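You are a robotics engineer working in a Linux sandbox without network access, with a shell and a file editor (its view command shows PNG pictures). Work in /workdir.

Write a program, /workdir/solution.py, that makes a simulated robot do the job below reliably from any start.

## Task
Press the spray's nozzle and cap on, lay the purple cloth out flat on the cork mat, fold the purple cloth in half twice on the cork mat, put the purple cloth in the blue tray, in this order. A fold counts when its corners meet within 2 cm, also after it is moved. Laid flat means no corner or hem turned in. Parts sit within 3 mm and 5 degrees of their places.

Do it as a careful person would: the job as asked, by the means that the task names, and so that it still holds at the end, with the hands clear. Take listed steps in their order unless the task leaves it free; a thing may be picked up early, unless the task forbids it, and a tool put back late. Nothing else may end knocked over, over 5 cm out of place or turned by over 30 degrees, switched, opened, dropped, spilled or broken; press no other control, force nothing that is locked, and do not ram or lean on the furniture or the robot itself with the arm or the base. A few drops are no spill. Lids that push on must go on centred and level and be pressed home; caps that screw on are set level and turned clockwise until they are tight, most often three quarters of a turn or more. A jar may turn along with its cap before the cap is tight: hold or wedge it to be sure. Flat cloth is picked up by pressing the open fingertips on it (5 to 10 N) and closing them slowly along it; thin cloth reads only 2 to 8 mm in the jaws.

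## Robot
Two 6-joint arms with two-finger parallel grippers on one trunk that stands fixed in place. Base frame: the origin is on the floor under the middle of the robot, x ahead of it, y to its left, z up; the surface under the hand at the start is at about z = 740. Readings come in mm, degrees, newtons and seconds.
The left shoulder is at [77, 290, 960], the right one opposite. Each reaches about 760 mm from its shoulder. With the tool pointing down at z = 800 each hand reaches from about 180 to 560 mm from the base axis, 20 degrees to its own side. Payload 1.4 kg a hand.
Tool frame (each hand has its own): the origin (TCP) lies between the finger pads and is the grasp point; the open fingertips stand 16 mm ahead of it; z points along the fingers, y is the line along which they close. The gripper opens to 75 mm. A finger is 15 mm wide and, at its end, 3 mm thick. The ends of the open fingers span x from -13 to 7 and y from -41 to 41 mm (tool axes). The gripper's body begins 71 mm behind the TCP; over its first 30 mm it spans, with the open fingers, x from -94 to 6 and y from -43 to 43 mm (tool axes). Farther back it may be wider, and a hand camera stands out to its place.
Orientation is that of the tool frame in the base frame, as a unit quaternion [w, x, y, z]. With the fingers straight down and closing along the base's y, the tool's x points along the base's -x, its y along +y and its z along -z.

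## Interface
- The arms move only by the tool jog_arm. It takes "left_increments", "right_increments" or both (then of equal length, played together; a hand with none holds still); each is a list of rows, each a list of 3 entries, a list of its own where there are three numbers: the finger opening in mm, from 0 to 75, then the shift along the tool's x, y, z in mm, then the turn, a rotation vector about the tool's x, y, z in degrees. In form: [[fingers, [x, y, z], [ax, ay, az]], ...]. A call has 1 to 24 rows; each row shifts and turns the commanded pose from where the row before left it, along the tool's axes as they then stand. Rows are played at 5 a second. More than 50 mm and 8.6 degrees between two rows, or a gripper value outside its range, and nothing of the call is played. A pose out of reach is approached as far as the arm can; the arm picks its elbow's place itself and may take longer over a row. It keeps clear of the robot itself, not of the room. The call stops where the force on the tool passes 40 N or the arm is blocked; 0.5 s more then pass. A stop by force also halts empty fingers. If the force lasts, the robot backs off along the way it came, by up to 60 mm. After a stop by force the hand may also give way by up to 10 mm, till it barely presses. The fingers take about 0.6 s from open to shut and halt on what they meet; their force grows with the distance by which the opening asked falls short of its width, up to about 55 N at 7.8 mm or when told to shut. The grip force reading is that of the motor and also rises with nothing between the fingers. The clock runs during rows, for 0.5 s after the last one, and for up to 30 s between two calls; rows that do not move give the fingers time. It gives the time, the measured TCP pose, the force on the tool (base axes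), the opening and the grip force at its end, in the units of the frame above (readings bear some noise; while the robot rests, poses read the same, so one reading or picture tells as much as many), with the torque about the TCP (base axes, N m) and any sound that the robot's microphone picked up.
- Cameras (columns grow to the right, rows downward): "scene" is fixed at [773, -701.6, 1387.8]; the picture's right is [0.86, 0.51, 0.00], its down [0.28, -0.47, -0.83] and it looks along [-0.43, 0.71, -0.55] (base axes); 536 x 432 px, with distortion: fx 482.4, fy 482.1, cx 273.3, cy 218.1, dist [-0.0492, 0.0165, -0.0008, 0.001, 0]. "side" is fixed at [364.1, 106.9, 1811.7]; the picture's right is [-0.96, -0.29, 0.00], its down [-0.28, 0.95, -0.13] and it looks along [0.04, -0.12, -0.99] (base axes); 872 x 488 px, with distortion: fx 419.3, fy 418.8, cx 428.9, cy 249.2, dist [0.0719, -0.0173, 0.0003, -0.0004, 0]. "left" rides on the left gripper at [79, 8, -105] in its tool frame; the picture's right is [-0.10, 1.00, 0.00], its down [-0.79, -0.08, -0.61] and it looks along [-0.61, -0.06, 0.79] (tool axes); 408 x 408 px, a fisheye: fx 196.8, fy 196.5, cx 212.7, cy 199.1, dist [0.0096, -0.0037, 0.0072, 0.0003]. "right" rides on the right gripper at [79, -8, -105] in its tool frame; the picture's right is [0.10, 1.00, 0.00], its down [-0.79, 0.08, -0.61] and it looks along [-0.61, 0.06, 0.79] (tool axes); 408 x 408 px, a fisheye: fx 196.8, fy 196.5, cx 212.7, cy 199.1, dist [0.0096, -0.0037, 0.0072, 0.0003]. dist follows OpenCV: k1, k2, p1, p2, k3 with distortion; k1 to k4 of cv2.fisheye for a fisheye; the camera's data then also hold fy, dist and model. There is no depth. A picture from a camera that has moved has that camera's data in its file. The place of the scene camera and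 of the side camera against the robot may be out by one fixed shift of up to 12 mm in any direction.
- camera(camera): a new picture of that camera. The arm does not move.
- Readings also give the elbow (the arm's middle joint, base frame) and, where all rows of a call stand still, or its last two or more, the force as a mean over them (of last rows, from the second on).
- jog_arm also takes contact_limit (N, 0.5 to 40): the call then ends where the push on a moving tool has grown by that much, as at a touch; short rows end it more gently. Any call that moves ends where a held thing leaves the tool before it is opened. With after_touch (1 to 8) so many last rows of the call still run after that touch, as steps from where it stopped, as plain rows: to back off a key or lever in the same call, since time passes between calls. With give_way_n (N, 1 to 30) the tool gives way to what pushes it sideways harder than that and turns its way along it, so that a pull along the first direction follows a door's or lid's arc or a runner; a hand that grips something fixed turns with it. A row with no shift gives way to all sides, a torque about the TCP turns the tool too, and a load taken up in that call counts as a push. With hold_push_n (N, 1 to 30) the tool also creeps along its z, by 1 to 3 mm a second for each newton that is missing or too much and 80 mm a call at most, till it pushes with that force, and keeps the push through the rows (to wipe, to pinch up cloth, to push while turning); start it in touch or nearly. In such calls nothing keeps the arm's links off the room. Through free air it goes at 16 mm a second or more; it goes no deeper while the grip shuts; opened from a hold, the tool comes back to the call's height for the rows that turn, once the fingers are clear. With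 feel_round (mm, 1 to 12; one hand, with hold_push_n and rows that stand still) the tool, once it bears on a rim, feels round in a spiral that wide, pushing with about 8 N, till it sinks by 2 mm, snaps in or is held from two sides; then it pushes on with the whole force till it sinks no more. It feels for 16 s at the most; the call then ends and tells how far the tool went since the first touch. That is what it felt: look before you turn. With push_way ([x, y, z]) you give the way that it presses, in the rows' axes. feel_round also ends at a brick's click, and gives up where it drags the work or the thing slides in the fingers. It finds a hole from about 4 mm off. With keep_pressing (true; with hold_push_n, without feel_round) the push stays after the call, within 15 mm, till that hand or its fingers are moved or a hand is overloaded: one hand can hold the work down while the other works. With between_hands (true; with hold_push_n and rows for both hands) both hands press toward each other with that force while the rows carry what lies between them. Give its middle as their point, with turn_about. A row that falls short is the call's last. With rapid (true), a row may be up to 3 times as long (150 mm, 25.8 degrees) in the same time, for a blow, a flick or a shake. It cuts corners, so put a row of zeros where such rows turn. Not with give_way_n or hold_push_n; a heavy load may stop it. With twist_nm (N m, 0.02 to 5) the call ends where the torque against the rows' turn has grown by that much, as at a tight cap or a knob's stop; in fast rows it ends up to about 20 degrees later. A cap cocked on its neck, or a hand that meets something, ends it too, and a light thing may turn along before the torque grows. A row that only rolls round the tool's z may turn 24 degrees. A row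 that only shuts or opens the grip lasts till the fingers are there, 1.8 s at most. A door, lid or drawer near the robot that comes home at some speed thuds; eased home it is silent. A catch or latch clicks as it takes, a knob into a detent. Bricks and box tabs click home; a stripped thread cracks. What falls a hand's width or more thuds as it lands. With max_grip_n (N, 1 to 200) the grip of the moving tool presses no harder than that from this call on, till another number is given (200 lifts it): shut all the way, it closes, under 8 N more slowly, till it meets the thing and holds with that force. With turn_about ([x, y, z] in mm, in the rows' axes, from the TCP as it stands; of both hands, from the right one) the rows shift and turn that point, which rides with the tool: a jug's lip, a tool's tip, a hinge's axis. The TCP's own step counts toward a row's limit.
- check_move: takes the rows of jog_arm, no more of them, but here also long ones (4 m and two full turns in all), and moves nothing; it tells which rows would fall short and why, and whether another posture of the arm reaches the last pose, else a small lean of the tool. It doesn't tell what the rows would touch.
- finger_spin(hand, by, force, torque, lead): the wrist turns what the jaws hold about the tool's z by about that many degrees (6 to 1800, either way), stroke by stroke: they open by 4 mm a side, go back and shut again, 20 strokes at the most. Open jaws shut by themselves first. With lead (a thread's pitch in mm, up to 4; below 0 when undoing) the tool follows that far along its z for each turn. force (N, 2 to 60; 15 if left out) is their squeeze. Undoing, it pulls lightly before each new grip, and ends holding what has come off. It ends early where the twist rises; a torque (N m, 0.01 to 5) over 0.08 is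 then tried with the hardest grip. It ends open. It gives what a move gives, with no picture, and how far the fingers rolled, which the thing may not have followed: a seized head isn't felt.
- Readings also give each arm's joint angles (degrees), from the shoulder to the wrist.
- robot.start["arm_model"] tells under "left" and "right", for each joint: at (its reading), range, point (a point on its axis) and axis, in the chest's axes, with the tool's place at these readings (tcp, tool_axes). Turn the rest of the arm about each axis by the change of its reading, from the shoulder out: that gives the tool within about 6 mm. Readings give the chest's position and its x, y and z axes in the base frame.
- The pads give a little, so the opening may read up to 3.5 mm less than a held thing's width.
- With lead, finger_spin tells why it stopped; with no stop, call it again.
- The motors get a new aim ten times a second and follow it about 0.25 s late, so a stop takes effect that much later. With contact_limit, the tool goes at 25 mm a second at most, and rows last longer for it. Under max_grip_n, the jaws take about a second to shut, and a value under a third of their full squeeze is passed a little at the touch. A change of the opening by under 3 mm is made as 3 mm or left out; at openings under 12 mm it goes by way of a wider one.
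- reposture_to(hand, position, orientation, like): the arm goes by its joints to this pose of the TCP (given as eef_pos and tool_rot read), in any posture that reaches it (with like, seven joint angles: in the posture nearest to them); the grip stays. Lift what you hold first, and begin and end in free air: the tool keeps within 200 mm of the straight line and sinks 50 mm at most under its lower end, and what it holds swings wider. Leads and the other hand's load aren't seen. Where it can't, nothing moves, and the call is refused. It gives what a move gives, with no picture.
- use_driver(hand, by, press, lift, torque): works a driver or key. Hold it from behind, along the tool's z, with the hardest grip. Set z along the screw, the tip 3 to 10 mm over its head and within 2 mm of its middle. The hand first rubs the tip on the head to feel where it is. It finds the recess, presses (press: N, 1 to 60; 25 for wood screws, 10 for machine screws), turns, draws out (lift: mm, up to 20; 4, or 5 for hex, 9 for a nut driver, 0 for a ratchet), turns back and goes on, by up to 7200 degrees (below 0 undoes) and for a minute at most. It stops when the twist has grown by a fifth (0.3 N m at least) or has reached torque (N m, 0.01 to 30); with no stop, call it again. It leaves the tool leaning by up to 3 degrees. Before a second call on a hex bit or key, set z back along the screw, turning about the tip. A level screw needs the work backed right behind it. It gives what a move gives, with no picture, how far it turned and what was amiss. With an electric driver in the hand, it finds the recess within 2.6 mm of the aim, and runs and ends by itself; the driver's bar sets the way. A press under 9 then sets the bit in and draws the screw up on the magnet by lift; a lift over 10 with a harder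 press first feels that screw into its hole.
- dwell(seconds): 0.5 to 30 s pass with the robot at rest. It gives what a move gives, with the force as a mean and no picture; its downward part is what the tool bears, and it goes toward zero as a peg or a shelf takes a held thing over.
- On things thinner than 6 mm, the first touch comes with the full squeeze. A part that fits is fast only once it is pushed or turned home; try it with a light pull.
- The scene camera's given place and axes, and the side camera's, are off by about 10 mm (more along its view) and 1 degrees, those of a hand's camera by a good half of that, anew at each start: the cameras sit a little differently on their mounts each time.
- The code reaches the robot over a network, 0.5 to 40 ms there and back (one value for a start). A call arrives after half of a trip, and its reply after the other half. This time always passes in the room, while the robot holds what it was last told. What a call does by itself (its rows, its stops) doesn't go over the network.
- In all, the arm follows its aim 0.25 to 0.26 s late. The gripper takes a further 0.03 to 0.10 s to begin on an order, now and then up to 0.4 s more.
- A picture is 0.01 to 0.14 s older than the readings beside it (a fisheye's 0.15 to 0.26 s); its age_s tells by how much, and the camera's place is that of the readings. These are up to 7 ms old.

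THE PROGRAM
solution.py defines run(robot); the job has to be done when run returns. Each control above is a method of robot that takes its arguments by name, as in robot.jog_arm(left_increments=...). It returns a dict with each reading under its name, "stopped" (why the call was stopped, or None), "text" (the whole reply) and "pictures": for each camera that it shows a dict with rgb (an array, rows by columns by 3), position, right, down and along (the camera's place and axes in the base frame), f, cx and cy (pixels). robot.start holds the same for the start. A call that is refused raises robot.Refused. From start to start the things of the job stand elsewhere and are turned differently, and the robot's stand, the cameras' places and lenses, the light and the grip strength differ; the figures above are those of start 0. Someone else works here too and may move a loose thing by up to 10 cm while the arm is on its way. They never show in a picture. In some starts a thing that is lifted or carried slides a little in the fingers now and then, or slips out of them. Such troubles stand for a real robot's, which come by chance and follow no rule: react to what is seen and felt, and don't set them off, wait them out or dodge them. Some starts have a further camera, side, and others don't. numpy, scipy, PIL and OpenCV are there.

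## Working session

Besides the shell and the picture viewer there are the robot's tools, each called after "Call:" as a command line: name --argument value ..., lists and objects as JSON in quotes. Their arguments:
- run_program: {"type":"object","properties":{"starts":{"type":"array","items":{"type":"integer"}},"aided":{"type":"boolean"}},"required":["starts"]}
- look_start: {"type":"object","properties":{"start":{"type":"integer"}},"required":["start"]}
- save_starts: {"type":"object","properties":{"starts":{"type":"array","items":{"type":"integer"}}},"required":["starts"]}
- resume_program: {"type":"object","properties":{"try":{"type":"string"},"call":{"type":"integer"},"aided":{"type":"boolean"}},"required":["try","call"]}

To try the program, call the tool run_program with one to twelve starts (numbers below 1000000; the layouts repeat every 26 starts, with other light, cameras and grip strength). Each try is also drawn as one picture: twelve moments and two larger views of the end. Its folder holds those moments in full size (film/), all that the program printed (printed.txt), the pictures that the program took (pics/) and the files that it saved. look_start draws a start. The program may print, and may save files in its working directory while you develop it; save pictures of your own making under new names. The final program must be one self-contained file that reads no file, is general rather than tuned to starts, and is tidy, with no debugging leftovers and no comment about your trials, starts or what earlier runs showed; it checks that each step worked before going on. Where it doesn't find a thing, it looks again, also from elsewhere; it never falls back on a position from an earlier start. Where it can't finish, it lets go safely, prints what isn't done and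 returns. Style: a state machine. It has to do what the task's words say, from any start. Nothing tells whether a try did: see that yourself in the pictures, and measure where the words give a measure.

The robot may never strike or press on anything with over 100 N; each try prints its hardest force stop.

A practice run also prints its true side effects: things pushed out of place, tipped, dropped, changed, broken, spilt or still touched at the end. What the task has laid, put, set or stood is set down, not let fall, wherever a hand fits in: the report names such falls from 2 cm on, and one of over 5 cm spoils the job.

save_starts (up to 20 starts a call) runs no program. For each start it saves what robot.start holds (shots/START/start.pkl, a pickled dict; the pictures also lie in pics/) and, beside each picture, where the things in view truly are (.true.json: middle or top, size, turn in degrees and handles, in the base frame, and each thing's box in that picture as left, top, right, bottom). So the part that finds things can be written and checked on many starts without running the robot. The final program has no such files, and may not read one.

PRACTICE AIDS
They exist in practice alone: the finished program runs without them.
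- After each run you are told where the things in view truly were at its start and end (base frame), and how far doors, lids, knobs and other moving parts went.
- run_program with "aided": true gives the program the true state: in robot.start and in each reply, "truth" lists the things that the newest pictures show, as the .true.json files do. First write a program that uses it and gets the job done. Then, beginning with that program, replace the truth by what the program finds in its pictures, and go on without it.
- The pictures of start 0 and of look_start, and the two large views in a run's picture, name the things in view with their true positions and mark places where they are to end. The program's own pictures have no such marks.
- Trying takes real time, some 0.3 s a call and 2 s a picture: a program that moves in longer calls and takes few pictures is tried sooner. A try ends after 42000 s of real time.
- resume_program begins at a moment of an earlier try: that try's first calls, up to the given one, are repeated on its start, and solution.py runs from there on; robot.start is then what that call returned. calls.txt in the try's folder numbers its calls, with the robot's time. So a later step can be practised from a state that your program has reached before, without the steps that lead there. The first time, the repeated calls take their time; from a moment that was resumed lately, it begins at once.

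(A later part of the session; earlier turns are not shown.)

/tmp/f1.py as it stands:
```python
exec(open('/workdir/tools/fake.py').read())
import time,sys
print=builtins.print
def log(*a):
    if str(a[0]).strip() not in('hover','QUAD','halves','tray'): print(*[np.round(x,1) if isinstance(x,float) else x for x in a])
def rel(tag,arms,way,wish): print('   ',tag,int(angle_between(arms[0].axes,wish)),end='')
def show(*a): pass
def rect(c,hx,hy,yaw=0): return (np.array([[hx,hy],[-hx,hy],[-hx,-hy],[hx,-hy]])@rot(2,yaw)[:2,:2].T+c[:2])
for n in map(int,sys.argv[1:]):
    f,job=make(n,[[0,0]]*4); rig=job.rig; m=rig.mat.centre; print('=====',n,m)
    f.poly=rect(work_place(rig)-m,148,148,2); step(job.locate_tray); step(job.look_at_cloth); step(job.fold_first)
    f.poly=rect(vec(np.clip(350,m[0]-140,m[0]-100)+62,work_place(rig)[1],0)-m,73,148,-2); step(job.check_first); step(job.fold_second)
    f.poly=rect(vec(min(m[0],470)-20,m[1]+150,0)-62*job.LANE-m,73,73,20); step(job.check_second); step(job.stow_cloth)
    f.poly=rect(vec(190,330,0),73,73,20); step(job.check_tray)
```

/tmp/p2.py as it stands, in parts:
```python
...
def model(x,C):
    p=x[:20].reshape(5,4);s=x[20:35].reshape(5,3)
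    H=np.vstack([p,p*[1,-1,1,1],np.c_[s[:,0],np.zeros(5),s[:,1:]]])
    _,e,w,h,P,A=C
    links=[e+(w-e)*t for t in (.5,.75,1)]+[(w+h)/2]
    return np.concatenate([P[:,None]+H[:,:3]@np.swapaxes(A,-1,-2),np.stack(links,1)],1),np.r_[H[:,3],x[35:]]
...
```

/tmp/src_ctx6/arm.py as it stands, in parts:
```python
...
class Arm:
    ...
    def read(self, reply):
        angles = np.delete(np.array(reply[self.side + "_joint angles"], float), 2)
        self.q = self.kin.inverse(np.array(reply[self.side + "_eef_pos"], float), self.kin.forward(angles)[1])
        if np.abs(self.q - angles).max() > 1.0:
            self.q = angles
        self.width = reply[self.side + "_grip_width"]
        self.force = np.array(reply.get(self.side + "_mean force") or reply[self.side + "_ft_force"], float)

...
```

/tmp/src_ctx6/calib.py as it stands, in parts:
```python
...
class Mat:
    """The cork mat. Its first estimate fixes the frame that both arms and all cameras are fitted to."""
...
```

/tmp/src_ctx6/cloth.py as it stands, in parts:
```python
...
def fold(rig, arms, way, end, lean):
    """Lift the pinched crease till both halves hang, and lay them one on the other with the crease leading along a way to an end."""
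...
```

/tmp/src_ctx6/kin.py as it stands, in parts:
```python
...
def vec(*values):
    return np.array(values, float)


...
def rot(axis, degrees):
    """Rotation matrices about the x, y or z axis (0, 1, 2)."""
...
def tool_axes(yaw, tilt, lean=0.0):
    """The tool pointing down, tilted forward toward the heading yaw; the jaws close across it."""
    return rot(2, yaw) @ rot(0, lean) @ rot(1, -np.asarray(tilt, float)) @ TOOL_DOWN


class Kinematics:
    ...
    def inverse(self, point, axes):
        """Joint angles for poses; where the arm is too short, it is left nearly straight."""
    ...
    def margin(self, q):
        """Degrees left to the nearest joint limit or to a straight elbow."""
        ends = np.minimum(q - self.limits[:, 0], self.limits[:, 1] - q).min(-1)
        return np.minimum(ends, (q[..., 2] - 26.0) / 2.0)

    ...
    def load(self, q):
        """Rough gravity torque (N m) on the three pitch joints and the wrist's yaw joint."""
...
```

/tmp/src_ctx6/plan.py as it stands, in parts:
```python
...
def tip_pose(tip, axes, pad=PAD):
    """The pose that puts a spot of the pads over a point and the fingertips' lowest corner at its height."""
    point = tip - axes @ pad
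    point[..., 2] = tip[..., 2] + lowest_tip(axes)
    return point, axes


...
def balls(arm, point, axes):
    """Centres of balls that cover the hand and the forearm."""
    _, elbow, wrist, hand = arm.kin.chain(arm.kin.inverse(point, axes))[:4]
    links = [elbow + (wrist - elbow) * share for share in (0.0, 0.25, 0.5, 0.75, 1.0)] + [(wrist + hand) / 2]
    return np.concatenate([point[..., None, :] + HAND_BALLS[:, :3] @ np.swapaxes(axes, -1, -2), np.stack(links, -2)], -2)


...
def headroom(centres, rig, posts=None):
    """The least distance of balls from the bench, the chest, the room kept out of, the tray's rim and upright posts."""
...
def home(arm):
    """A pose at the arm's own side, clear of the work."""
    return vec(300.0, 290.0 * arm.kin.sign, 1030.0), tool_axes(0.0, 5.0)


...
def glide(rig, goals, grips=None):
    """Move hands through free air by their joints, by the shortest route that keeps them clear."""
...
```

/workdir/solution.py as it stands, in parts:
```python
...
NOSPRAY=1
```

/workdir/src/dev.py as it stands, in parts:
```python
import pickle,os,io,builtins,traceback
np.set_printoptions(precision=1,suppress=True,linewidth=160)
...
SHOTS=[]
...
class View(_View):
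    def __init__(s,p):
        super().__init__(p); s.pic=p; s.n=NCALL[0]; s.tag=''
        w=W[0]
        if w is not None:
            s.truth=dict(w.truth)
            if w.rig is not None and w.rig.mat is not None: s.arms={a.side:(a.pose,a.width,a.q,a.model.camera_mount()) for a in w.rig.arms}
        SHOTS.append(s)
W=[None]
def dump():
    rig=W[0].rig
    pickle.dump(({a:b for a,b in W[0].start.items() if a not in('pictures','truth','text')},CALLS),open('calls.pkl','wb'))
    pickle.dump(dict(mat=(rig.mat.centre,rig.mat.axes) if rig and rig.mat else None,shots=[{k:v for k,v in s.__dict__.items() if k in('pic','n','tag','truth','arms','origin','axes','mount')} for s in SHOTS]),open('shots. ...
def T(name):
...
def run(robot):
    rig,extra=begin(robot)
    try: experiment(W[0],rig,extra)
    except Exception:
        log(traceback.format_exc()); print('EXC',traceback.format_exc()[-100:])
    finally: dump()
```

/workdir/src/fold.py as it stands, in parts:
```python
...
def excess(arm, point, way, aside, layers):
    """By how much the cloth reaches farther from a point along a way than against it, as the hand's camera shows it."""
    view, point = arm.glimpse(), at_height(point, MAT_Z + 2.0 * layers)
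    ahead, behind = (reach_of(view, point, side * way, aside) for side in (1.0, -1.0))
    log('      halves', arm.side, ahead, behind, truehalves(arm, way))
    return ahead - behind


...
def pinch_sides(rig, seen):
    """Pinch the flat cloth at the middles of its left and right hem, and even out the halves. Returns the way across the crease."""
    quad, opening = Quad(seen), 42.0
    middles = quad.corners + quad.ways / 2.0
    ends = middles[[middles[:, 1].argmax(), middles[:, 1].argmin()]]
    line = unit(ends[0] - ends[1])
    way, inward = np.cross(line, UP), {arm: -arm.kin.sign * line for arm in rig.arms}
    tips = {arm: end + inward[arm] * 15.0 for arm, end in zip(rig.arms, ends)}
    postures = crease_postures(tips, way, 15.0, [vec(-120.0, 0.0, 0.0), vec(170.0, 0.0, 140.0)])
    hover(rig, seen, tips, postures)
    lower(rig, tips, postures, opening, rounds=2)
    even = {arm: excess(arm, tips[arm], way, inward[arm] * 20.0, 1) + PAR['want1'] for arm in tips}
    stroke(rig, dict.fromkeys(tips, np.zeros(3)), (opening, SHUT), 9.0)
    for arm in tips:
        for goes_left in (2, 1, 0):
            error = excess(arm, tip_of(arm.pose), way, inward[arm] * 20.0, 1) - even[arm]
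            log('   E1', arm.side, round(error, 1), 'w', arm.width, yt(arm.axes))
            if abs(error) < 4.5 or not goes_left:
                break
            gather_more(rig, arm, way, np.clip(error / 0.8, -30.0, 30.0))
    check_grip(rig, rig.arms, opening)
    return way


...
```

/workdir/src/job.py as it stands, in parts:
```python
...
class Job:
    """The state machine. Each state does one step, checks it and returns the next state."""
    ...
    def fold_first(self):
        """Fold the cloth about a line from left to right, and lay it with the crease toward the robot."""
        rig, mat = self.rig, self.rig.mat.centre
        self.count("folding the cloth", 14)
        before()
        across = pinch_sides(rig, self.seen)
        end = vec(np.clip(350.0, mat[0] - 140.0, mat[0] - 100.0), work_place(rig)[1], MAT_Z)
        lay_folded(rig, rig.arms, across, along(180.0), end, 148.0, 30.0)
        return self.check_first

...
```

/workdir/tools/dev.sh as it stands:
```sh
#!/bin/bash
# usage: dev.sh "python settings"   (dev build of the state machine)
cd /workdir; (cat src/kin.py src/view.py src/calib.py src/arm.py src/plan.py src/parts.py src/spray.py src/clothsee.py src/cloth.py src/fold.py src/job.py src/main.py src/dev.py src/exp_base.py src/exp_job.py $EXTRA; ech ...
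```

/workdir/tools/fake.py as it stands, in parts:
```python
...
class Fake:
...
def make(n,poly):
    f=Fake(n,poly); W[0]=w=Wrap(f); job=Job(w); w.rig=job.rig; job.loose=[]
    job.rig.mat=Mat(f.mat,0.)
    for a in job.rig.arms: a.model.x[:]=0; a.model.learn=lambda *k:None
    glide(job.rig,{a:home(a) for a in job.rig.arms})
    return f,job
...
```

```bash
cd /workdir && cat > /tmp/f2.py <<'EOF'
exec(open('/workdir/tools/fake.py').read())
print=builtins.print
f,job=make(2,[[0,0]]*4); rig=job.rig; a=rig.left
for x in (404,350,320,288):
  print('x',x)
  for y in (113,163):
    for lean in (0,15,30):
        print(' y',y,'lean',lean,[ (t,int(a.margin(*tip_pose(vec(x,y,753),rot(1,-lean)@tool_axes(-90,t)))),int(headroom(balls(a,*tip_pose(vec(x,y,753),rot(1,-lean)@tool_axes(-90,t))),rig))) for t in (0,10,20,30,40)])
print(a.kin.inverse(*tip_pose(vec(288,113,753),rot(1,-30)@tool_axes(-90,15))))
EOF
tools/py /tmp/f2.py; grep -n "def margin" -A12 src/kin.py
```

```text
x 404
 y 113 lean 0 [(0, 33, 40), (10, 37, 43), (20, 40, 44), (30, 43, 45), (40, 44, 36)]
 y 113 lean 15 [(0, 42, 33), (10, 45, 36), (20, 49, 37), (30, 45, 38), (40, 42, 34)]
 y 113 lean 30 [(0, 48, 24), (10, 42, 27), (20, 36, 28), (30, 31, 28), (40, 29, 27)]
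 y 163 lean 0 [(0, 37, 40), (10, 40, 43), (20, 42, 44), (30, 44, 45), (40, 39, 36)]
 y 163 lean 15 [(0, 46, 33), (10, 49, 36), (20, 45, 37), (30, 42, 38), (40, 40, 34)]
 y 163 lean 30 [(0, 42, 24), (10, 35, 27), (20, 30, 28), (30, 27, 28), (40, 26, 27)]
x 350
 y 113 lean 0 [(0, 40, 40), (10, 44, 43), (20, 47, 44), (30, 48, 45), (40, 44, 36)]
 y 113 lean 15 [(0, 47, 33), (10, 45, 36), (20, 38, 37), (30, 33, 38), (40, 29, 34)]
 y 113 lean 30 [(0, 41, 13), (10, 33, 9), (20, 25, 10), (30, 20, 5), (40, 17, 4)]
 y 163 lean 0 [(0, 44, 40), (10, 47, 43), (20, 49, 44), (30, 45, 45), (40, 41, 36)]
 y 163 lean 15 [(0, 44, 33), (10, 38, 36), (20, 32, 37), (30, 29, 38), (40, 27, 34)]
 y 163 lean 30 [(0, 32, 13), (10, 24, 9), (20, 18, 7), (30, 15, 3), (40, 14, 5)]
x 320
 y 113 lean 0 [(0, 43, 40), (10, 47, 43), (20, 47, 44), (30, 41, 45), (40, 36, 36)]
 y 113 lean 15 [(0, 48, 32), (10, 39, 32), (20, 32, 32), (30, 26, 31), (40, 22, 29)]
 y 113 lean 30 [(0, 37, -17), (10, 28, -20), (20, 20, -19), (30, 14, -22), (40, 10, -24)]
 y 163 lean 0 [(0, 48, 40), (10, 46, 43), (20, 41, 44), (30, 37, 45), (40, 35, 36)]
 y 163 lean 15 [(0, 38, 32), (10, 31, 32), (20, 26, 32), (30, 22, 31), (40, 20, 33)]
 y 163 lean 30 [(0, 27, -17), (10, 19, -20), (20, 13, -19), (30, 8, -25), (40, 7, -25)]
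x 288
 y 113 lean 0 [(0, 47, 33), (10, 47, 33), (20, 39, 33), (30, 33, 33), (40, 29, 33)]
 y 113 lean 15 [(0, 43, 0), (10, 34, 0), (20, 26, 0), (30, 20, 0), (40, 15, -1)]
 y 113 lean 30 [(0, 34, -49), (10, 24, -52), (20, 15, -51), (30, 9, -48), (40, 4, -50)]
 y 163 lean 0 [(0, 46, 33), (10, 39, 33), (20, 34, 33), (30, 30, 33), (40, 27, 33)]
 y 163 lean 15 [(0, 33, 0), (10, 26, 0), (20, 19, 0), (30, 15, 0), (40, 12, 1)]
 y 163 lean 30 [(0, 23, -49), (10, 14, -52), (20, 7, -51), (30, 2, -49), (40, 0, -50)]
[ 54.   16.2 155.  -21.8 103.8 -43.8]
116:    def margin(self, q):
117-        """Degrees left to the nearest joint limit or to a straight elbow."""
118-        ends = np.minimum(q - self.limits[:, 0], self.limits[:, 1] - q).min(-1)
119-        return np.minimum(ends, (q[..., 2] - 26.0) / 2.0)
120-
121-    def deflection(self, q, softness):
122-        """The tool's shift and turn for each newton that pushes its fingertips up."""
123-        points, axes = self.forward(np.vstack([q, q + 0.01 * np.eye(6)]))
124-        twists = np.hstack([points[1:] - points[0], to_rotvec(axes[1:] @ axes[0].T)]) / 0.01
125-        tips = points[:, 2] + 14.0 * axes[:, 2, 2]
126-        return (softness * np.degrees(tips[1:] - tips[0]) / 10.0) @ twists
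127-
128-    def load(self, q):
```

```bash
cd /workdir && sed -i 's/crease_postures(tips, way, 15.0, \[vec(-120.0, 0.0, 0.0), vec(170.0, 0.0, 140.0)\])/crease_postures(tips, way, 18.0)/' src/fold.py && sed -i 's/np.clip(350.0, mat\[0\] - 140.0, mat\[0\] - 100.0)/max(mat[0] - 140.0, 355.0)/' src/job.py && sed -i 's/np.clip(350,m\[0\]-140,m\[0\]-100)/max(m[0]-140,355)/' /tmp/f1.py && tools/dev.sh "NOSPRAY=1"; grep "cork mat" view/summ.txt | awk '{print $3,$4}' | sort | uniq -c; timeout 550 tools/py /tmp/f1.py 2 0 2>&1 | cut -c1-200 | head -70; for i in $(seq 0 25); do grep -A5 "^== $i " view/summ.txt | grep "cork mat" | awk -v i=$i '{printf "%s:%s%s ", i,$3,$4}'; done
```

```text
      2 [388.0, -20.0,
      4 [438.0, -20.0,
      5 [438.0, -70.0,
      2 [438.0, 30.0,
     12 [488.0, -20.0,
      3 [488.0, -70.0,
      2 [538.0, -20.0,
     10 [538.0, -70.0,
===== 2 [388. -20. 743.]
>> locate_tray -> look_at_cloth cpu 2.2
>> look_at_cloth -> fold_first cpu 0.5
   E1 left 1.0 w 2.5 (-87, 20)
   E1 right 0.5 w 2.5 (92, 20)
    lay 0    lay 0    lay 0>> fold_first -> check_first cpu 2.7
>> check_first -> fold_second cpu 0.4
   E2 0 0.5 w 2.5 (-2, 30)
   E2 1 0.0 w 2.5 (-2, 30)
    lay 0    lay 0    lay 0>> fold_second -> check_second cpu 0.8
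>> check_second -> stow_cloth cpu 0.4
    rake 0    tow 0    tow 0    tow 10>> stow_cloth -> check_tray cpu 2.5
>> check_tray -> finish cpu 0.5
===== 0 [438. -20. 743.]
>> locate_tray -> look_at_cloth cpu 2.1
>> look_at_cloth -> fold_first cpu 0.5
   E1 left -0.5 w 2.5 (-87, 20)
   E1 right 0.0 w 2.5 (92, 20)
    lay 0    lay 0    lay 0>> fold_first -> check_first cpu 2.4
>> check_first -> fold_second cpu 0.5
   E2 0 0.5 w 2.5 (-2, 30)
   E2 1 0.0 w 2.5 (-2, 30)
    lay 10    lay 0    lay 0>> fold_second -> check_second cpu 0.9
>> check_second -> stow_cloth cpu 0.5
    rake 0    tow 0    tow 0    tow 9>> stow_cloth -> check_tray cpu 2.7
>> check_tray -> finish cpu 0.4
0:[438.0,-20.0, 1:[538.0,-70.0, 2:[388.0,-20.0, 3:[488.0,-20.0, 4:[538.0,-70.0, 5:[488.0,-20.0, 6:[438.0,-70.0, 7:[438.0,-20.0, 8:[438.0,-70.0, 9:[538.0,-70.0, 10:[538.0,-20.0, 11:[488.0,-20.0, 12:[488.0,-20.0, 13:[488.0,-70.0, 14:[538.0,-70.0, 15:[438.0,-70.0, 16:[488.0,-20.0, 17:[538.0,-70.0, 18:[438.0,30.0, 19:[488.0,-70.0, 20:[438.0,30.0, 21:[538.0,-70.0, 22:[538.0,-70.0, 23:[488.0,-20.0, 24:[488.0,-20.0, 25:[488.0,-20.0, 
```

```bash
cd /workdir && nproc; free -g | head -2; df -h /workdir | tail -1; du -sh runs; python3 - <<'EOF'
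s=open('src/dev.py').read()
s=s.replace("        SHOTS.append(s)\n","        SHOTS.append(s)\n        if len(SHOTS)>12: SHOTS[-12]=types.SimpleNamespace(**{k:v for k,v in SHOTS[-12].__dict__.items() if k!='image'})\n").replace("import pickle,os,io","import types,pickle,os,io")
s=s.replace("for s in SHOTS]),open('shots.pkl'","for s in SHOTS if s.tag or globals().get('ALLSHOTS')]),open('shots.pkl'")
open('src/dev.py','w').write(s)
EOF
sed -i 's/    view, point = arm.glimpse(), at_height(point, MAT_Z + 2.0 \* layers)/&\n    tag(view, "halves")/' src/fold.py; echo "def tag(v,t): v.tag=t" >> src/exp_base.py
tools/dev.sh "NOSPRAY=1;SPY=1;CLOSE=1;LOOP=1;TMAX=600;CHECK=('fold_first','fold_second','stow_cloth')"; timeout 550 tools/py /tmp/f1.py 10 2>&1 | cut -c1-200 | tail -3
```

```text
2
               total        used        free      shared  buff/cache   available
Mem:               3           0           3           0           0           3
/dev/vda        252G  5.0G   77G   7% /
3.4G	runs
>> check_second -> stow_cloth cpu 0.5
    rake 0    tow 0    tow 0    tow 9>> stow_cloth -> check_tray cpu 2.5
>> check_tray -> finish cpu 0.5
```

Call:
run_program --starts '[0,2,3,6,9,10,13,18]' --aided true

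```text
start 0: the program crashed; ended at 0 s after 0 calls; force stops 0; side effects: none; picture: runs/036_start0/film.png
truly, at the start (base frame, mm): screen spray bottle middle [486.0, -245.0, 797.0], turned -74.0 degrees; black spray nozzle middle [389.0, -268.0, 748.0], turned 77.0 degrees; teal spray cap middle [341.0, -250.0, 753.0], turned 71.0 degrees; purple cloth middle [371.0, 322.0, 759.0], its own corners [[451.0, 321.0, 743.0], [423.0, 248.0, 741.0], [302.0, 335.0, 741.0], [381.0, 419.0, 741.0]], 24% lying open; cork mat top [438.0, -20.0, 743.0], turned -90.0 degrees; blue tray top [633.0, 310.0, 744.0], turned -90.0 degrees; new display middle [391.0, -406.0, 755.0], turned -90.0 degrees; cracked display middle [458.0, -557.0, 775.0], turned -90.0 degrees; blue keypad cover middle [458.0, -583.0, 777.0], turned -90.0 degrees; small parts board middle [463.0, -406.0, 746.0], turned -90.0 degrees; red scrap tray middle [463.0, -751.0, 752.0], turned -90.0 degrees
truly, at the end (base frame, mm): screen spray bottle middle [486.0, -245.0, 797.0], turned -74.0 degrees; black spray nozzle middle [389.0, -268.0, 748.0], turned 77.0 degrees; teal spray cap middle [341.0, -250.0, 753.0], turned 71.0 degrees; purple cloth middle [371.0, 322.0, 759.0], its own corners [[451.0, 321.0, 743.0], [423.0, 248.0, 741.0], [302.0, 335.0, 741.0], [381.0, 419.0, 741.0]], 24% lying open; cork mat top [438.0, -20.0, 743.0], turned -90.0 degrees; blue tray top [633.0, 310.0, 744.0], turned -90.0 degrees; new display middle [391.0, -406.0, 755.0], turned -90.0 degrees; cracked display middle [458.0, -557.0, 775.0], turned -90.0 degrees; blue keypad cover middle [458.0, -583.0, 777.0], turned -90.0 degrees; small parts board middle [463.0, -406.0, 746.0], turned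 -90.0 degrees; red scrap tray middle [463.0, -751.0, 752.0], turned -90.0 degrees
Traceback (most recent call last):
  File "solution.py", line 2172, in run
    try: experiment(W[0],rig,extra)
         ~~~~~~~~~~^^^^^^^^^^^^^^^^
  File "solution.py", line 2271, in experiment
    log('STATE',state.__name__,now())
    ~~~^^^^^^^^^^^^^^^^^^^^^^^^^^^^^^
  File "solution.py", line 2084, in log
    print(f'[{NCALL[0]}]',*[np.round(x,2) if isinstance(x,float) else x for x in a],file=_log,flush=True)
    ~~~~~^^^^^^^^^^^^^^^^^^^^^^^^^^^^^^^^^^^^^^^^^^^^^^^^^^^^^^^^^^^^^^^^^^^^^^^^^^^^^^^^^^^^^^^^^^^^^^^^
TypeError: print() got an unexpected keyword argument 'file'

During handling of the above exception, another exception occurred:

Traceback (most recent call last):
  File "solution.py", line 2174, in run
    log(traceback.format_exc()); print('EXC',traceback.format_exc()[-100:])
    ~~~^^^^^^^^^^^^^^^^^^^^^^^^
  File "solution.py", line 2084, in log
    print(f'[{NCALL[0]}]',*[np.round(x,2) if isinstance(x,float) else x for x in a],file=_log,flush=True)
    ~~~~~^^^^^^^^^^^^^^^^^^^^^^^^^^^^^^^^^^^^^^^^^^^^^^^^^^^^^^^^^^^^^^^^^^^^^^^^^^^^^^^^^^^^^^^^^^^^^^^^
TypeError: print() got an unexpected keyword argument 'file'

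start 2: the program crashed; ended at 0 s after 0 calls; force stops 0; side effects: none; picture: runs/036_start2/film.png
truly, at the start (base frame, mm): screen spray bottle middle [296.0, -282.0, 797.0], turned -51.0 degrees; black spray nozzle middle [410.0, -270.0, 748.0], turned 41.0 degrees; teal spray cap middle [606.0, -227.0, 753.0], turned -101.0 degrees; purple cloth middle [356.0, 263.0, 757.0], its own corners [[438.0, 274.0, 742.0], [401.0, 203.0, 741.0], [280.0, 263.0, 741.0], [301.0, 387.0, 741.0]], 32% lying open; cork mat top [388.0, -20.0, 743.0], turned -90.0 degrees; blue tray top [583.0, 310.0, 744.0], turned -90.0 degrees; new display middle [341.0, -406.0, 755.0], turned -90.0 degrees; cracked display middle [408.0, -557.0, 775.0], turned -90.0 degrees; blue keypad cover middle [408.0, -583.0, 777.0], turned -90.0 degrees; small parts board middle [413.0, -406.0, 746.0], turned -90.0 degrees; blue tray middle [583.0, 310.0, 755.0], turned -90.0 degrees; red scrap tray middle [413.0, -751.0, 752.0], turned -90.0 degrees; keypad cellphone leaflet middle [647.0, -583.0, 873.0], turned -90.0 degrees
truly, at the end (base frame, mm): screen spray bottle middle [296.0, -282.0, 797.0], turned -51.0 degrees; black spray nozzle middle [410.0, -270.0, 748.0], turned 41.0 degrees; teal spray cap middle [606.0, -227.0, 753.0], turned -101.0 degrees; purple cloth middle [356.0, 263.0, 757.0], its own corners [[438.0, 274.0, 742.0], [401.0, 203.0, 741.0], [280.0, 263.0, 741.0], [301.0, 387.0, 741.0]], 32% lying open; cork mat top [388.0, -20.0, 743.0], turned -90.0 degrees; blue tray top [583.0, 310.0, 744.0], turned -90.0 degrees; new display middle [341.0, -406.0, 755.0], turned -90.0 degrees; cracked display middle [408.0, -557.0, 775.0], turned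 -90.0 degrees; blue keypad cover middle [408.0, -583.0, 777.0], turned -90.0 degrees; small parts board middle [413.0, -406.0, 746.0], turned -90.0 degrees; blue tray middle [583.0, 310.0, 755.0], turned -90.0 degrees; red scrap tray middle [413.0, -751.0, 752.0], turned -90.0 degrees; keypad cellphone leaflet middle [647.0, -583.0, 873.0], turned -90.0 degrees
Traceback (most recent call last):
  File "solution.py", line 2172, in run
    try: experiment(W[0],rig,extra)
         ~~~~~~~~~~^^^^^^^^^^^^^^^^
  File "solution.py", line 2271, in experiment
    log('STATE',state.__name__,now())
    ~~~^^^^^^^^^^^^^^^^^^^^^^^^^^^^^^
  File "solution.py", line 2084, in log
    print(f'[{NCALL[0]}]',*[np.round(x,2) if isinstance(x,float) else x for x in a],file=_log,flush=True)
    ~~~~~^^^^^^^^^^^^^^^^^^^^^^^^^^^^^^^^^^^^^^^^^^^^^^^^^^^^^^^^^^^^^^^^^^^^^^^^^^^^^^^^^^^^^^^^^^^^^^^^
TypeError: print() got an unexpected keyword argument 'file'

During handling of the above exception, another exception occurred:

Traceback (most recent call last):
  File "solution.py", line 2174, in run
    log(traceback.format_exc()); print('EXC',traceback.format_exc()[-100:])
    ~~~^^^^^^^^^^^^^^^^^^^^^^^^
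  File "solution.py", line 2084, in log
    print(f'[{NCALL[0]}]',*[np.round(x,2) if isinstance(x,float) else x for x in a],file=_log,flush=True)
    ~~~~~^^^^^^^^^^^^^^^^^^^^^^^^^^^^^^^^^^^^^^^^^^^^^^^^^^^^^^^^^^^^^^^^^^^^^^^^^^^^^^^^^^^^^^^^^^^^^^^^
TypeError: print() got an unexpected keyword argument 'file'

start 3: the program crashed; ended at 0 s after 0 calls; force stops 0; side effects: none; picture: runs/036_start3/film.png
truly, at the start (base frame, mm): screen spray bottle middle [352.0, -407.0, 797.0], turned -98.0 degrees; black spray nozzle middle [435.0, -234.0, 748.0], turned -66.0 degrees; teal spray cap middle [425.0, -281.0, 753.0], turned -25.0 degrees; purple cloth middle [435.0, 336.0, 760.0], its own corners [[512.0, 374.0, 743.0], [502.0, 288.0, 742.0], [373.0, 289.0, 741.0], [401.0, 379.0, 793.0]], 24% lying open; cork mat top [488.0, -20.0, 743.0], turned -90.0 degrees; blue tray top [683.0, 310.0, 744.0], turned -90.0 degrees; new display middle [441.0, -406.0, 755.0], turned -90.0 degrees; cracked display middle [508.0, -557.0, 775.0], turned -90.0 degrees; blue keypad cover middle [508.0, -583.0, 777.0], turned -90.0 degrees; small parts board middle [513.0, -406.0, 746.0], turned -90.0 degrees
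truly, at the end (base frame, mm): screen spray bottle middle [352.0, -407.0, 797.0], turned -98.0 degrees; black spray nozzle middle [435.0, -234.0, 748.0], turned -66.0 degrees; teal spray cap middle [425.0, -281.0, 753.0], turned -25.0 degrees; purple cloth middle [435.0, 336.0, 760.0], its own corners [[512.0, 374.0, 743.0], [502.0, 288.0, 742.0], [373.0, 289.0, 741.0], [401.0, 379.0, 793.0]], 24% lying open; cork mat top [488.0, -20.0, 743.0], turned -90.0 degrees; blue tray top [683.0, 310.0, 744.0], turned -90.0 degrees; new display middle [441.0, -406.0, 755.0], turned -90.0 degrees; cracked display middle [508.0, -557.0, 775.0], turned -90.0 degrees; blue keypad cover middle [508.0, -583.0, 777.0], turned -90.0 degrees; small parts board middle [513.0, -406.0, 746.0], turned -90.0 degrees
Traceback (most recent call last):
  File "solution.py", line 2172, in run
    try: experiment(W[0],rig,extra)
         ~~~~~~~~~~^^^^^^^^^^^^^^^^
  File "solution.py", line 2271, in experiment
    log('STATE',state.__name__,now())
    ~~~^^^^^^^^^^^^^^^^^^^^^^^^^^^^^^
  File "solution.py", line 2084, in log
    print(f'[{NCALL[0]}]',*[np.round(x,2) if isinstance(x,float) else x for x in a],file=_log,flush=True)
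    ~~~~~^^^^^^^^^^^^^^^^^^^^^^^^^^^^^^^^^^^^^^^^^^^^^^^^^^^^^^^^^^^^^^^^^^^^^^^^^^^^^^^^^^^^^^^^^^^^^^^^
TypeError: print() got an unexpected keyword argument 'file'

During handling of the above exception, another exception occurred:

Traceback (most recent call last):
  File "solution.py", line 2174, in run
    log(traceback.format_exc()); print('EXC',traceback.format_exc()[-100:])
    ~~~^^^^^^^^^^^^^^^^^^^^^^^^
  File "solution.py", line 2084, in log
    print(f'[{NCALL[0]}]',*[np.round(x,2) if isinstance(x,float) else x for x in a],file=_log,flush=True)
    ~~~~~^^^^^^^^^^^^^^^^^^^^^^^^^^^^^^^^^^^^^^^^^^^^^^^^^^^^^^^^^^^^^^^^^^^^^^^^^^^^^^^^^^^^^^^^^^^^^^^^
TypeError: print() got an unexpected keyword argument 'file'

start 6: the program crashed; ended at 0 s after 0 calls; force stops 0; side effects: none; picture: runs/036_start6/film.png
truly, at the start (base frame, mm): screen spray bottle middle [599.0, -309.0, 797.0], turned 13.0 degrees; black spray nozzle middle [357.0, -319.0, 748.0], turned -60.0 degrees; teal spray cap middle [430.0, -328.0, 753.0], turned -111.0 degrees; purple cloth middle [398.0, 292.0, 759.0], its own corners [[478.0, 321.0, 741.0], [451.0, 239.0, 742.0], [314.0, 256.0, 741.0], [339.0, 386.0, 741.0]], 28% lying open; cork mat top [438.0, -70.0, 743.0], turned -90.0 degrees; blue tray top [633.0, 260.0, 744.0], turned -90.0 degrees; new display middle [391.0, -456.0, 755.0], turned -90.0 degrees; cracked display middle [458.0, -607.0, 775.0], turned -90.0 degrees; small parts board middle [463.0, -456.0, 746.0], turned -90.0 degrees; blue keypad cover middle [458.0, -633.0, 777.0], turned -90.0 degrees
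truly, at the end (base frame, mm): screen spray bottle middle [599.0, -309.0, 797.0], turned 13.0 degrees; black spray nozzle middle [357.0, -319.0, 748.0], turned -60.0 degrees; teal spray cap middle [430.0, -328.0, 753.0], turned -111.0 degrees; purple cloth middle [398.0, 292.0, 759.0], its own corners [[478.0, 321.0, 741.0], [451.0, 239.0, 742.0], [314.0, 256.0, 741.0], [339.0, 386.0, 741.0]], 28% lying open; cork mat top [438.0, -70.0, 743.0], turned -90.0 degrees; blue tray top [633.0, 260.0, 744.0], turned -90.0 degrees; new display middle [391.0, -456.0, 755.0], turned -90.0 degrees; cracked display middle [458.0, -607.0, 775.0], turned -90.0 degrees; small parts board middle [463.0, -456.0, 746.0], turned -90.0 degrees; blue keypad cover middle [458.0, -633.0, 777.0], turned -90.0 degrees
Traceback (most recent call last):
  File "solution.py", line 2172, in run
    try: experiment(W[0],rig,extra)
         ~~~~~~~~~~^^^^^^^^^^^^^^^^
  File "solution.py", line 2271, in experiment
    log('STATE',state.__name__,now())
    ~~~^^^^^^^^^^^^^^^^^^^^^^^^^^^^^^
  File "solution.py", line 2084, in log
    print(f'[{NCALL[0]}]',*[np.round(x,2) if isinstance(x,float) else x for x in a],file=_log,flush=True)
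    ~~~~~^^^^^^^^^^^^^^^^^^^^^^^^^^^^^^^^^^^^^^^^^^^^^^^^^^^^^^^^^^^^^^^^^^^^^^^^^^^^^^^^^^^^^^^^^^^^^^^^
TypeError: print() got an unexpected keyword argument 'file'

During handling of the above exception, another exception occurred:

Traceback (most recent call last):
  File "solution.py", line 2174, in run
    log(traceback.format_exc()); print('EXC',traceback.format_exc()[-100:])
    ~~~^^^^^^^^^^^^^^^^^^^^^^^^
  File "solution.py", line 2084, in log
    print(f'[{NCALL[0]}]',*[np.round(x,2) if isinstance(x,float) else x for x in a],file=_log,flush=True)
    ~~~~~^^^^^^^^^^^^^^^^^^^^^^^^^^^^^^^^^^^^^^^^^^^^^^^^^^^^^^^^^^^^^^^^^^^^^^^^^^^^^^^^^^^^^^^^^^^^^^^^
TypeError: print() got an unexpected keyword argument 'file'

start 9: the program crashed; ended at 0 s after 0 calls; force stops 0; side effects: none; picture: runs/036_start9/film.png
truly, at the start (base frame, mm): screen spray bottle middle [411.0, -402.0, 797.0], turned 3.0 degrees; black spray nozzle middle [370.0, -285.0, 748.0], turned 41.0 degrees; teal spray cap middle [592.0, -337.0, 753.0], turned -72.0 degrees; purple cloth middle [469.0, 280.0, 760.0], its own corners [[550.0, 273.0, 742.0], [493.0, 208.0, 741.0], [391.0, 303.0, 741.0], [492.0, 371.0, 741.0]], 26% lying open; cork mat top [538.0, -70.0, 743.0], turned -90.0 degrees; blue tray top [733.0, 260.0, 744.0], turned -90.0 degrees; new display middle [491.0, -456.0, 755.0], turned -90.0 degrees; cracked display middle [558.0, -607.0, 775.0], turned -90.0 degrees; blue keypad cover middle [558.0, -633.0, 777.0], turned -90.0 degrees; small parts board middle [563.0, -456.0, 746.0], turned -90.0 degrees
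truly, at the end (base frame, mm): screen spray bottle middle [411.0, -402.0, 797.0], turned 3.0 degrees; black spray nozzle middle [370.0, -285.0, 748.0], turned 41.0 degrees; teal spray cap middle [592.0, -337.0, 753.0], turned -72.0 degrees; purple cloth middle [469.0, 280.0, 760.0], its own corners [[550.0, 273.0, 742.0], [493.0, 208.0, 741.0], [391.0, 303.0, 741.0], [492.0, 371.0, 741.0]], 26% lying open; cork mat top [538.0, -70.0, 743.0], turned -90.0 degrees; blue tray top [733.0, 260.0, 744.0], turned -90.0 degrees; new display middle [491.0, -456.0, 755.0], turned -90.0 degrees; cracked display middle [558.0, -607.0, 775.0], turned -90.0 degrees; blue keypad cover middle [558.0, -633.0, 777.0], turned -90.0 degrees; small parts board middle [563.0, -456.0, 746.0], turned -90.0 degrees
Traceback (most recent call last):
  File "solution.py", line 2172, in run
    try: experiment(W[0],rig,extra)
         ~~~~~~~~~~^^^^^^^^^^^^^^^^
  File "solution.py", line 2271, in experiment
    log('STATE',state.__name__,now())
    ~~~^^^^^^^^^^^^^^^^^^^^^^^^^^^^^^
  File "solution.py", line 2084, in log
    print(f'[{NCALL[0]}]',*[np.round(x,2) if isinstance(x,float) else x for x in a],file=_log,flush=True)
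    ~~~~~^^^^^^^^^^^^^^^^^^^^^^^^^^^^^^^^^^^^^^^^^^^^^^^^^^^^^^^^^^^^^^^^^^^^^^^^^^^^^^^^^^^^^^^^^^^^^^^^
TypeError: print() got an unexpected keyword argument 'file'

During handling of the above exception, another exception occurred:

Traceback (most recent call last):
  File "solution.py", line 2174, in run
    log(traceback.format_exc()); print('EXC',traceback.format_exc()[-100:])
    ~~~^^^^^^^^^^^^^^^^^^^^^^^^
  File "solution.py", line 2084, in log
    print(f'[{NCALL[0]}]',*[np.round(x,2) if isinstance(x,float) else x for x in a],file=_log,flush=True)
    ~~~~~^^^^^^^^^^^^^^^^^^^^^^^^^^^^^^^^^^^^^^^^^^^^^^^^^^^^^^^^^^^^^^^^^^^^^^^^^^^^^^^^^^^^^^^^^^^^^^^^
TypeError: print() got an unexpected keyword argument 'file'

start 10: the program crashed; ended at 0 s after 0 calls; force stops 0; side effects: none; picture: runs/036_start10/film.png
truly, at the start (base frame, mm): screen spray bottle middle [462.0, -277.0, 797.0], turned -55.0 degrees; black spray nozzle middle [406.0, -268.0, 748.0], turned -148.0 degrees; teal spray cap middle [629.0, -252.0, 753.0], turned 48.0 degrees; purple cloth middle [473.0, 343.0, 759.0], its own corners [[556.0, 360.0, 741.0], [523.0, 282.0, 742.0], [387.0, 318.0, 741.0], [416.0, 461.0, 741.0]], 31% lying open; cork mat top [538.0, -20.0, 743.0], turned -90.0 degrees; blue tray top [733.0, 310.0, 744.0], turned -90.0 degrees; new display middle [491.0, -406.0, 755.0], turned -90.0 degrees; cracked display middle [558.0, -557.0, 775.0], turned -90.0 degrees; blue keypad cover middle [558.0, -583.0, 777.0], turned -90.0 degrees; small parts board middle [563.0, -406.0, 746.0], turned -90.0 degrees
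truly, at the end (base frame, mm): screen spray bottle middle [462.0, -277.0, 797.0], turned -55.0 degrees; black spray nozzle middle [406.0, -268.0, 748.0], turned -148.0 degrees; teal spray cap middle [629.0, -252.0, 753.0], turned 48.0 degrees; purple cloth middle [473.0, 343.0, 759.0], its own corners [[556.0, 360.0, 741.0], [523.0, 282.0, 742.0], [387.0, 318.0, 741.0], [416.0, 461.0, 741.0]], 31% lying open; cork mat top [538.0, -20.0, 743.0], turned -90.0 degrees; blue tray top [733.0, 310.0, 744.0], turned -90.0 degrees; new display middle [491.0, -406.0, 755.0], turned -90.0 degrees; cracked display middle [558.0, -557.0, 775.0], turned -90.0 degrees; blue keypad cover middle [558.0, -583.0, 777.0], turned -90.0 degrees; small parts board middle [563.0, -406.0, 746.0], turned -90.0 degrees
Traceback (most recent call last):
  File "solution.py", line 2172, in run
    try: experiment(W[0],rig,extra)
         ~~~~~~~~~~^^^^^^^^^^^^^^^^
  File "solution.py", line 2271, in experiment
    log('STATE',state.__name__,now())
    ~~~^^^^^^^^^^^^^^^^^^^^^^^^^^^^^^
  File "solution.py", line 2084, in log
    print(f'[{NCALL[0]}]',*[np.round(x,2) if isinstance(x,float) else x for x in a],file=_log,flush=True)
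    ~~~~~^^^^^^^^^^^^^^^^^^^^^^^^^^^^^^^^^^^^^^^^^^^^^^^^^^^^^^^^^^^^^^^^^^^^^^^^^^^^^^^^^^^^^^^^^^^^^^^^
TypeError: print() got an unexpected keyword argument 'file'

During handling of the above exception, another exception occurred:

Traceback (most recent call last):
  File "solution.py", line 2174, in run
    log(traceback.format_exc()); print('EXC',traceback.format_exc()[-100:])
    ~~~^^^^^^^^^^^^^^^^^^^^^^^^
  File "solution.py", line 2084, in log
    print(f'[{NCALL[0]}]',*[np.round(x,2) if isinstance(x,float) else x for x in a],file=_log,flush=True)
    ~~~~~^^^^^^^^^^^^^^^^^^^^^^^^^^^^^^^^^^^^^^^^^^^^^^^^^^^^^^^^^^^^^^^^^^^^^^^^^^^^^^^^^^^^^^^^^^^^^^^^
TypeError: print() got an unexpected keyword argument 'file'

start 13: the program crashed; ended at 0 s after 0 calls; force stops 0; side effects: none; picture: runs/036_start13/film.png
truly, at the start (base frame, mm): screen spray bottle middle [483.0, -340.0, 797.0], turned -126.0 degrees; black spray nozzle middle [547.0, -359.0, 748.0], turned -7.0 degrees; teal spray cap middle [553.0, -301.0, 753.0], turned 38.0 degrees; purple cloth middle [456.0, 293.0, 760.0], its own corners [[522.0, 349.0, 742.0], [541.0, 237.0, 744.0], [377.0, 265.0, 741.0], [452.0, 407.0, 747.0]], 26% lying open; cork mat top [488.0, -70.0, 743.0], turned -90.0 degrees; blue tray top [683.0, 260.0, 744.0], turned -90.0 degrees; new display middle [441.0, -456.0, 755.0], turned -90.0 degrees; cracked display middle [508.0, -607.0, 775.0], turned -90.0 degrees; small parts board middle [513.0, -456.0, 746.0], turned -90.0 degrees; blue keypad cover middle [508.0, -633.0, 777.0], turned -90.0 degrees
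truly, at the end (base frame, mm): screen spray bottle middle [483.0, -340.0, 797.0], turned -126.0 degrees; black spray nozzle middle [547.0, -359.0, 748.0], turned -7.0 degrees; teal spray cap middle [553.0, -301.0, 753.0], turned 38.0 degrees; purple cloth middle [456.0, 293.0, 760.0], its own corners [[522.0, 349.0, 742.0], [541.0, 237.0, 744.0], [377.0, 265.0, 741.0], [452.0, 407.0, 747.0]], 26% lying open; cork mat top [488.0, -70.0, 743.0], turned -90.0 degrees; blue tray top [683.0, 260.0, 744.0], turned -90.0 degrees; new display middle [441.0, -456.0, 755.0], turned -90.0 degrees; cracked display middle [508.0, -607.0, 775.0], turned -90.0 degrees; small parts board middle [513.0, -456.0, 746.0], turned -90.0 degrees; blue keypad cover middle [508.0, -633.0, 777.0], turned -90.0 degrees
Traceback (most recent call last):
  File "solution.py", line 2172, in run
    try: experiment(W[0],rig,extra)
         ~~~~~~~~~~^^^^^^^^^^^^^^^^
  File "solution.py", line 2271, in experiment
    log('STATE',state.__name__,now())
    ~~~^^^^^^^^^^^^^^^^^^^^^^^^^^^^^^
  File "solution.py", line 2084, in log
    print(f'[{NCALL[0]}]',*[np.round(x,2) if isinstance(x,float) else x for x in a],file=_log,flush=True)
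    ~~~~~^^^^^^^^^^^^^^^^^^^^^^^^^^^^^^^^^^^^^^^^^^^^^^^^^^^^^^^^^^^^^^^^^^^^^^^^^^^^^^^^^^^^^^^^^^^^^^^^
TypeError: print() got an unexpected keyword argument 'file'

During handling of the above exception, another exception occurred:

Traceback (most recent call last):
  File "solution.py", line 2174, in run
    log(traceback.format_exc()); print('EXC',traceback.format_exc()[-100:])
    ~~~^^^^^^^^^^^^^^^^^^^^^^^^
  File "solution.py", line 2084, in log
    print(f'[{NCALL[0]}]',*[np.round(x,2) if isinstance(x,float) else x for x in a],file=_log,flush=True)
    ~~~~~^^^^^^^^^^^^^^^^^^^^^^^^^^^^^^^^^^^^^^^^^^^^^^^^^^^^^^^^^^^^^^^^^^^^^^^^^^^^^^^^^^^^^^^^^^^^^^^^
TypeError: print() got an unexpected keyword argument 'file'

start 18: the program crashed; ended at 0 s after 0 calls; force stops 0; side effects: none; picture: runs/036_start18/film.png
truly, at the start (base frame, mm): screen spray bottle middle [549.0, -191.0, 797.0], turned 0.0 degrees; black spray nozzle middle [313.0, -230.0, 748.0], turned 25.0 degrees; teal spray cap middle [471.0, -260.0, 753.0], turned 61.0 degrees; purple cloth middle [378.0, 318.0, 758.0], its own corners [[451.0, 365.0, 742.0], [455.0, 282.0, 743.0], [313.0, 261.0, 741.0], [305.0, 397.0, 741.0]], 29% lying open; cork mat top [438.0, 30.0, 743.0], turned -90.0 degrees; blue tray top [633.0, 360.0, 744.0], turned -90.0 degrees; new display middle [391.0, -356.0, 755.0], turned -90.0 degrees; cracked display middle [458.0, -507.0, 775.0], turned -90.0 degrees; blue keypad cover middle [458.0, -533.0, 777.0], turned -90.0 degrees; small parts board middle [463.0, -356.0, 746.0], turned -90.0 degrees; red scrap tray middle [463.0, -701.0, 752.0], turned -90.0 degrees
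truly, at the end (base frame, mm): screen spray bottle middle [549.0, -191.0, 797.0], turned 0.0 degrees; black spray nozzle middle [313.0, -230.0, 748.0], turned 25.0 degrees; teal spray cap middle [471.0, -260.0, 753.0], turned 61.0 degrees; purple cloth middle [378.0, 318.0, 758.0], its own corners [[451.0, 365.0, 742.0], [455.0, 282.0, 743.0], [313.0, 261.0, 741.0], [305.0, 397.0, 741.0]], 29% lying open; cork mat top [438.0, 30.0, 743.0], turned -90.0 degrees; blue tray top [633.0, 360.0, 744.0], turned -90.0 degrees; new display middle [391.0, -356.0, 755.0], turned -90.0 degrees; cracked display middle [458.0, -507.0, 775.0], turned -90.0 degrees; blue keypad cover middle [458.0, -533.0, 777.0], turned -90.0 degrees; small parts board middle [463.0, -356.0, 746.0], turned -90.0 degrees; red scrap tray middle [463.0, -701.0, 752.0], turned -90.0 degrees
Traceback (most recent call last):
  File "solution.py", line 2172, in run
    try: experiment(W[0],rig,extra)
         ~~~~~~~~~~^^^^^^^^^^^^^^^^
  File "solution.py", line 2271, in experiment
    log('STATE',state.__name__,now())
    ~~~^^^^^^^^^^^^^^^^^^^^^^^^^^^^^^
  File "solution.py", line 2084, in log
    print(f'[{NCALL[0]}]',*[np.round(x,2) if isinstance(x,float) else x for x in a],file=_log,flush=True)
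    ~~~~~^^^^^^^^^^^^^^^^^^^^^^^^^^^^^^^^^^^^^^^^^^^^^^^^^^^^^^^^^^^^^^^^^^^^^^^^^^^^^^^^^^^^^^^^^^^^^^^^
TypeError: print() got an unexpected keyword argument 'file'

During handling of the above exception, another exception occurred:

Traceback (most recent call last):
  File "solution.py", line 2174, in run
    log(traceback.format_exc()); print('EXC',traceback.format_exc()[-100:])
    ~~~^^^^^^^^^^^^^^^^^^^^^^^^
  File "solution.py", line 2084, in log
    print(f'[{NCALL[0]}]',*[np.round(x,2) if isinstance(x,float) else x for x in a],file=_log,flush=True)
    ~~~~~^^^^^^^^^^^^^^^^^^^^^^^^^^^^^^^^^^^^^^^^^^^^^^^^^^^^^^^^^^^^^^^^^^^^^^^^^^^^^^^^^^^^^^^^^^^^^^^^
TypeError: print() got an unexpected keyword argument 'file'
```

```bash
cd /workdir && rm -rf runs/036_* && sed -i "s/^    print(f'\[{NCALL/    builtins.print(f'[{NCALL/; s/; print('EXC'/; builtins.print('EXC'/" src/dev.py && cat > tools/smoke.py <<'EOF'
# runs the whole dev run() against the fake robot with a fake truth, to catch code errors
exec(open('/workdir/tools/fake.py').read())
import json,sys
n=int(sys.argv[1]) if len(sys.argv)>1 else 0
def rect(c,hx,hy,yaw=0): return (np.array([[hx,hy],[-hx,hy],[-hx,-hy],[hx,-hy]])@rot(2,yaw)[:2,:2].T+c[:2])
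f=Fake(n,rect(vec(0,0,0),148,148,2)); things=json.load(open(f'/workdir/shots/{n}/pics/000_scene.true.json'))['things']; f.start['truth']=things; m=f.mat
def wrapstate(name,poly):
    g=getattr(Job,name)
    def h(self):
        r=g(self); f.poly=poly; return r
    h.__name__=name; setattr(Job,name,h)
wrapstate('fold_first',rect(vec(max(m[0]-140,355)+62,m[1],0)-m,73,148,-2)); wrapstate('fold_second',rect(vec(min(m[0],470)-20,m[1]+150,0)-62*Job.LANE-m,73,73,20))
wrapstate('stow_cloth',rect(vec(190,330,0),73,73,20)); wrapstate('check_tray',rect(vec(0,0,0),100,148,2))
def cal(self):
    self.rig.mat=Mat(f.mat,0.)
    for a in self.rig.arms: a.model.x[:]=0; a.model.learn=lambda *k:None
    glide(self.rig,{a:home(a) for a in self.rig.arms}); return self.find_parts
cal.__name__='calibrate'; Job.calibrate=cal
import types as _t
_log=open('/tmp/dev.txt','w')
def log(*a): builtins.print(*a,file=_log,flush=True)
NOSPRAY=1; TMAX=float(sys.argv[2]) if len(sys.argv)>2 else 260; run(f)
L=open('/tmp/dev.txt').read().split('\n'); builtins.print([l.split()[1] for l in L if l.startswith('STATE')]); builtins.print('\n'.join(l for l in L if 'FAILED' in l or 'Error' in l or 'File' in l or 'END' in l))
EOF
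tools/dev.sh "NOSPRAY=1;SPY=1;CLOSE=1;LOOP=1;TMAX=600;CHECK=('fold_first','fold_second','stow_cloth')"; timeout 500 tools/py tools/smoke.py 0 2>&1 | cut -c1-400 | tail -20
```

```text
EXC "<string>", line 2154, in checkpoint
AttributeError: Can't get local object 'cal.<locals>.<lambda>'

['calibrate', 'locate_tray', 'look_at_cloth']
  File "<string>", line 2172, in run
  File "<string>", line 2278, in experiment
  File "<string>", line 2154, in checkpoint
AttributeError: Can't get local object 'cal.<locals>.<lambda>'
```

```bash
cd /workdir && sed -i 's/^NOSPRAY=1; TMAX/CHECK=(); NOSPRAY=1; TMAX/' tools/smoke.py; timeout 500 tools/py tools/smoke.py 0 2>&1 | cut -c1-400 | tail -20
```

```text
['calibrate', 'locate_tray', 'look_at_cloth', 'fold_first', 'check_first', 'fold_second', 'check_second', 'stow_cloth', 'check_tray', 'look_at_cloth', 'spread_cloth', 'look_at_cloth', 'spread_cloth']
END 272.59999999999997 {'laying the cloth flat': 2}
```

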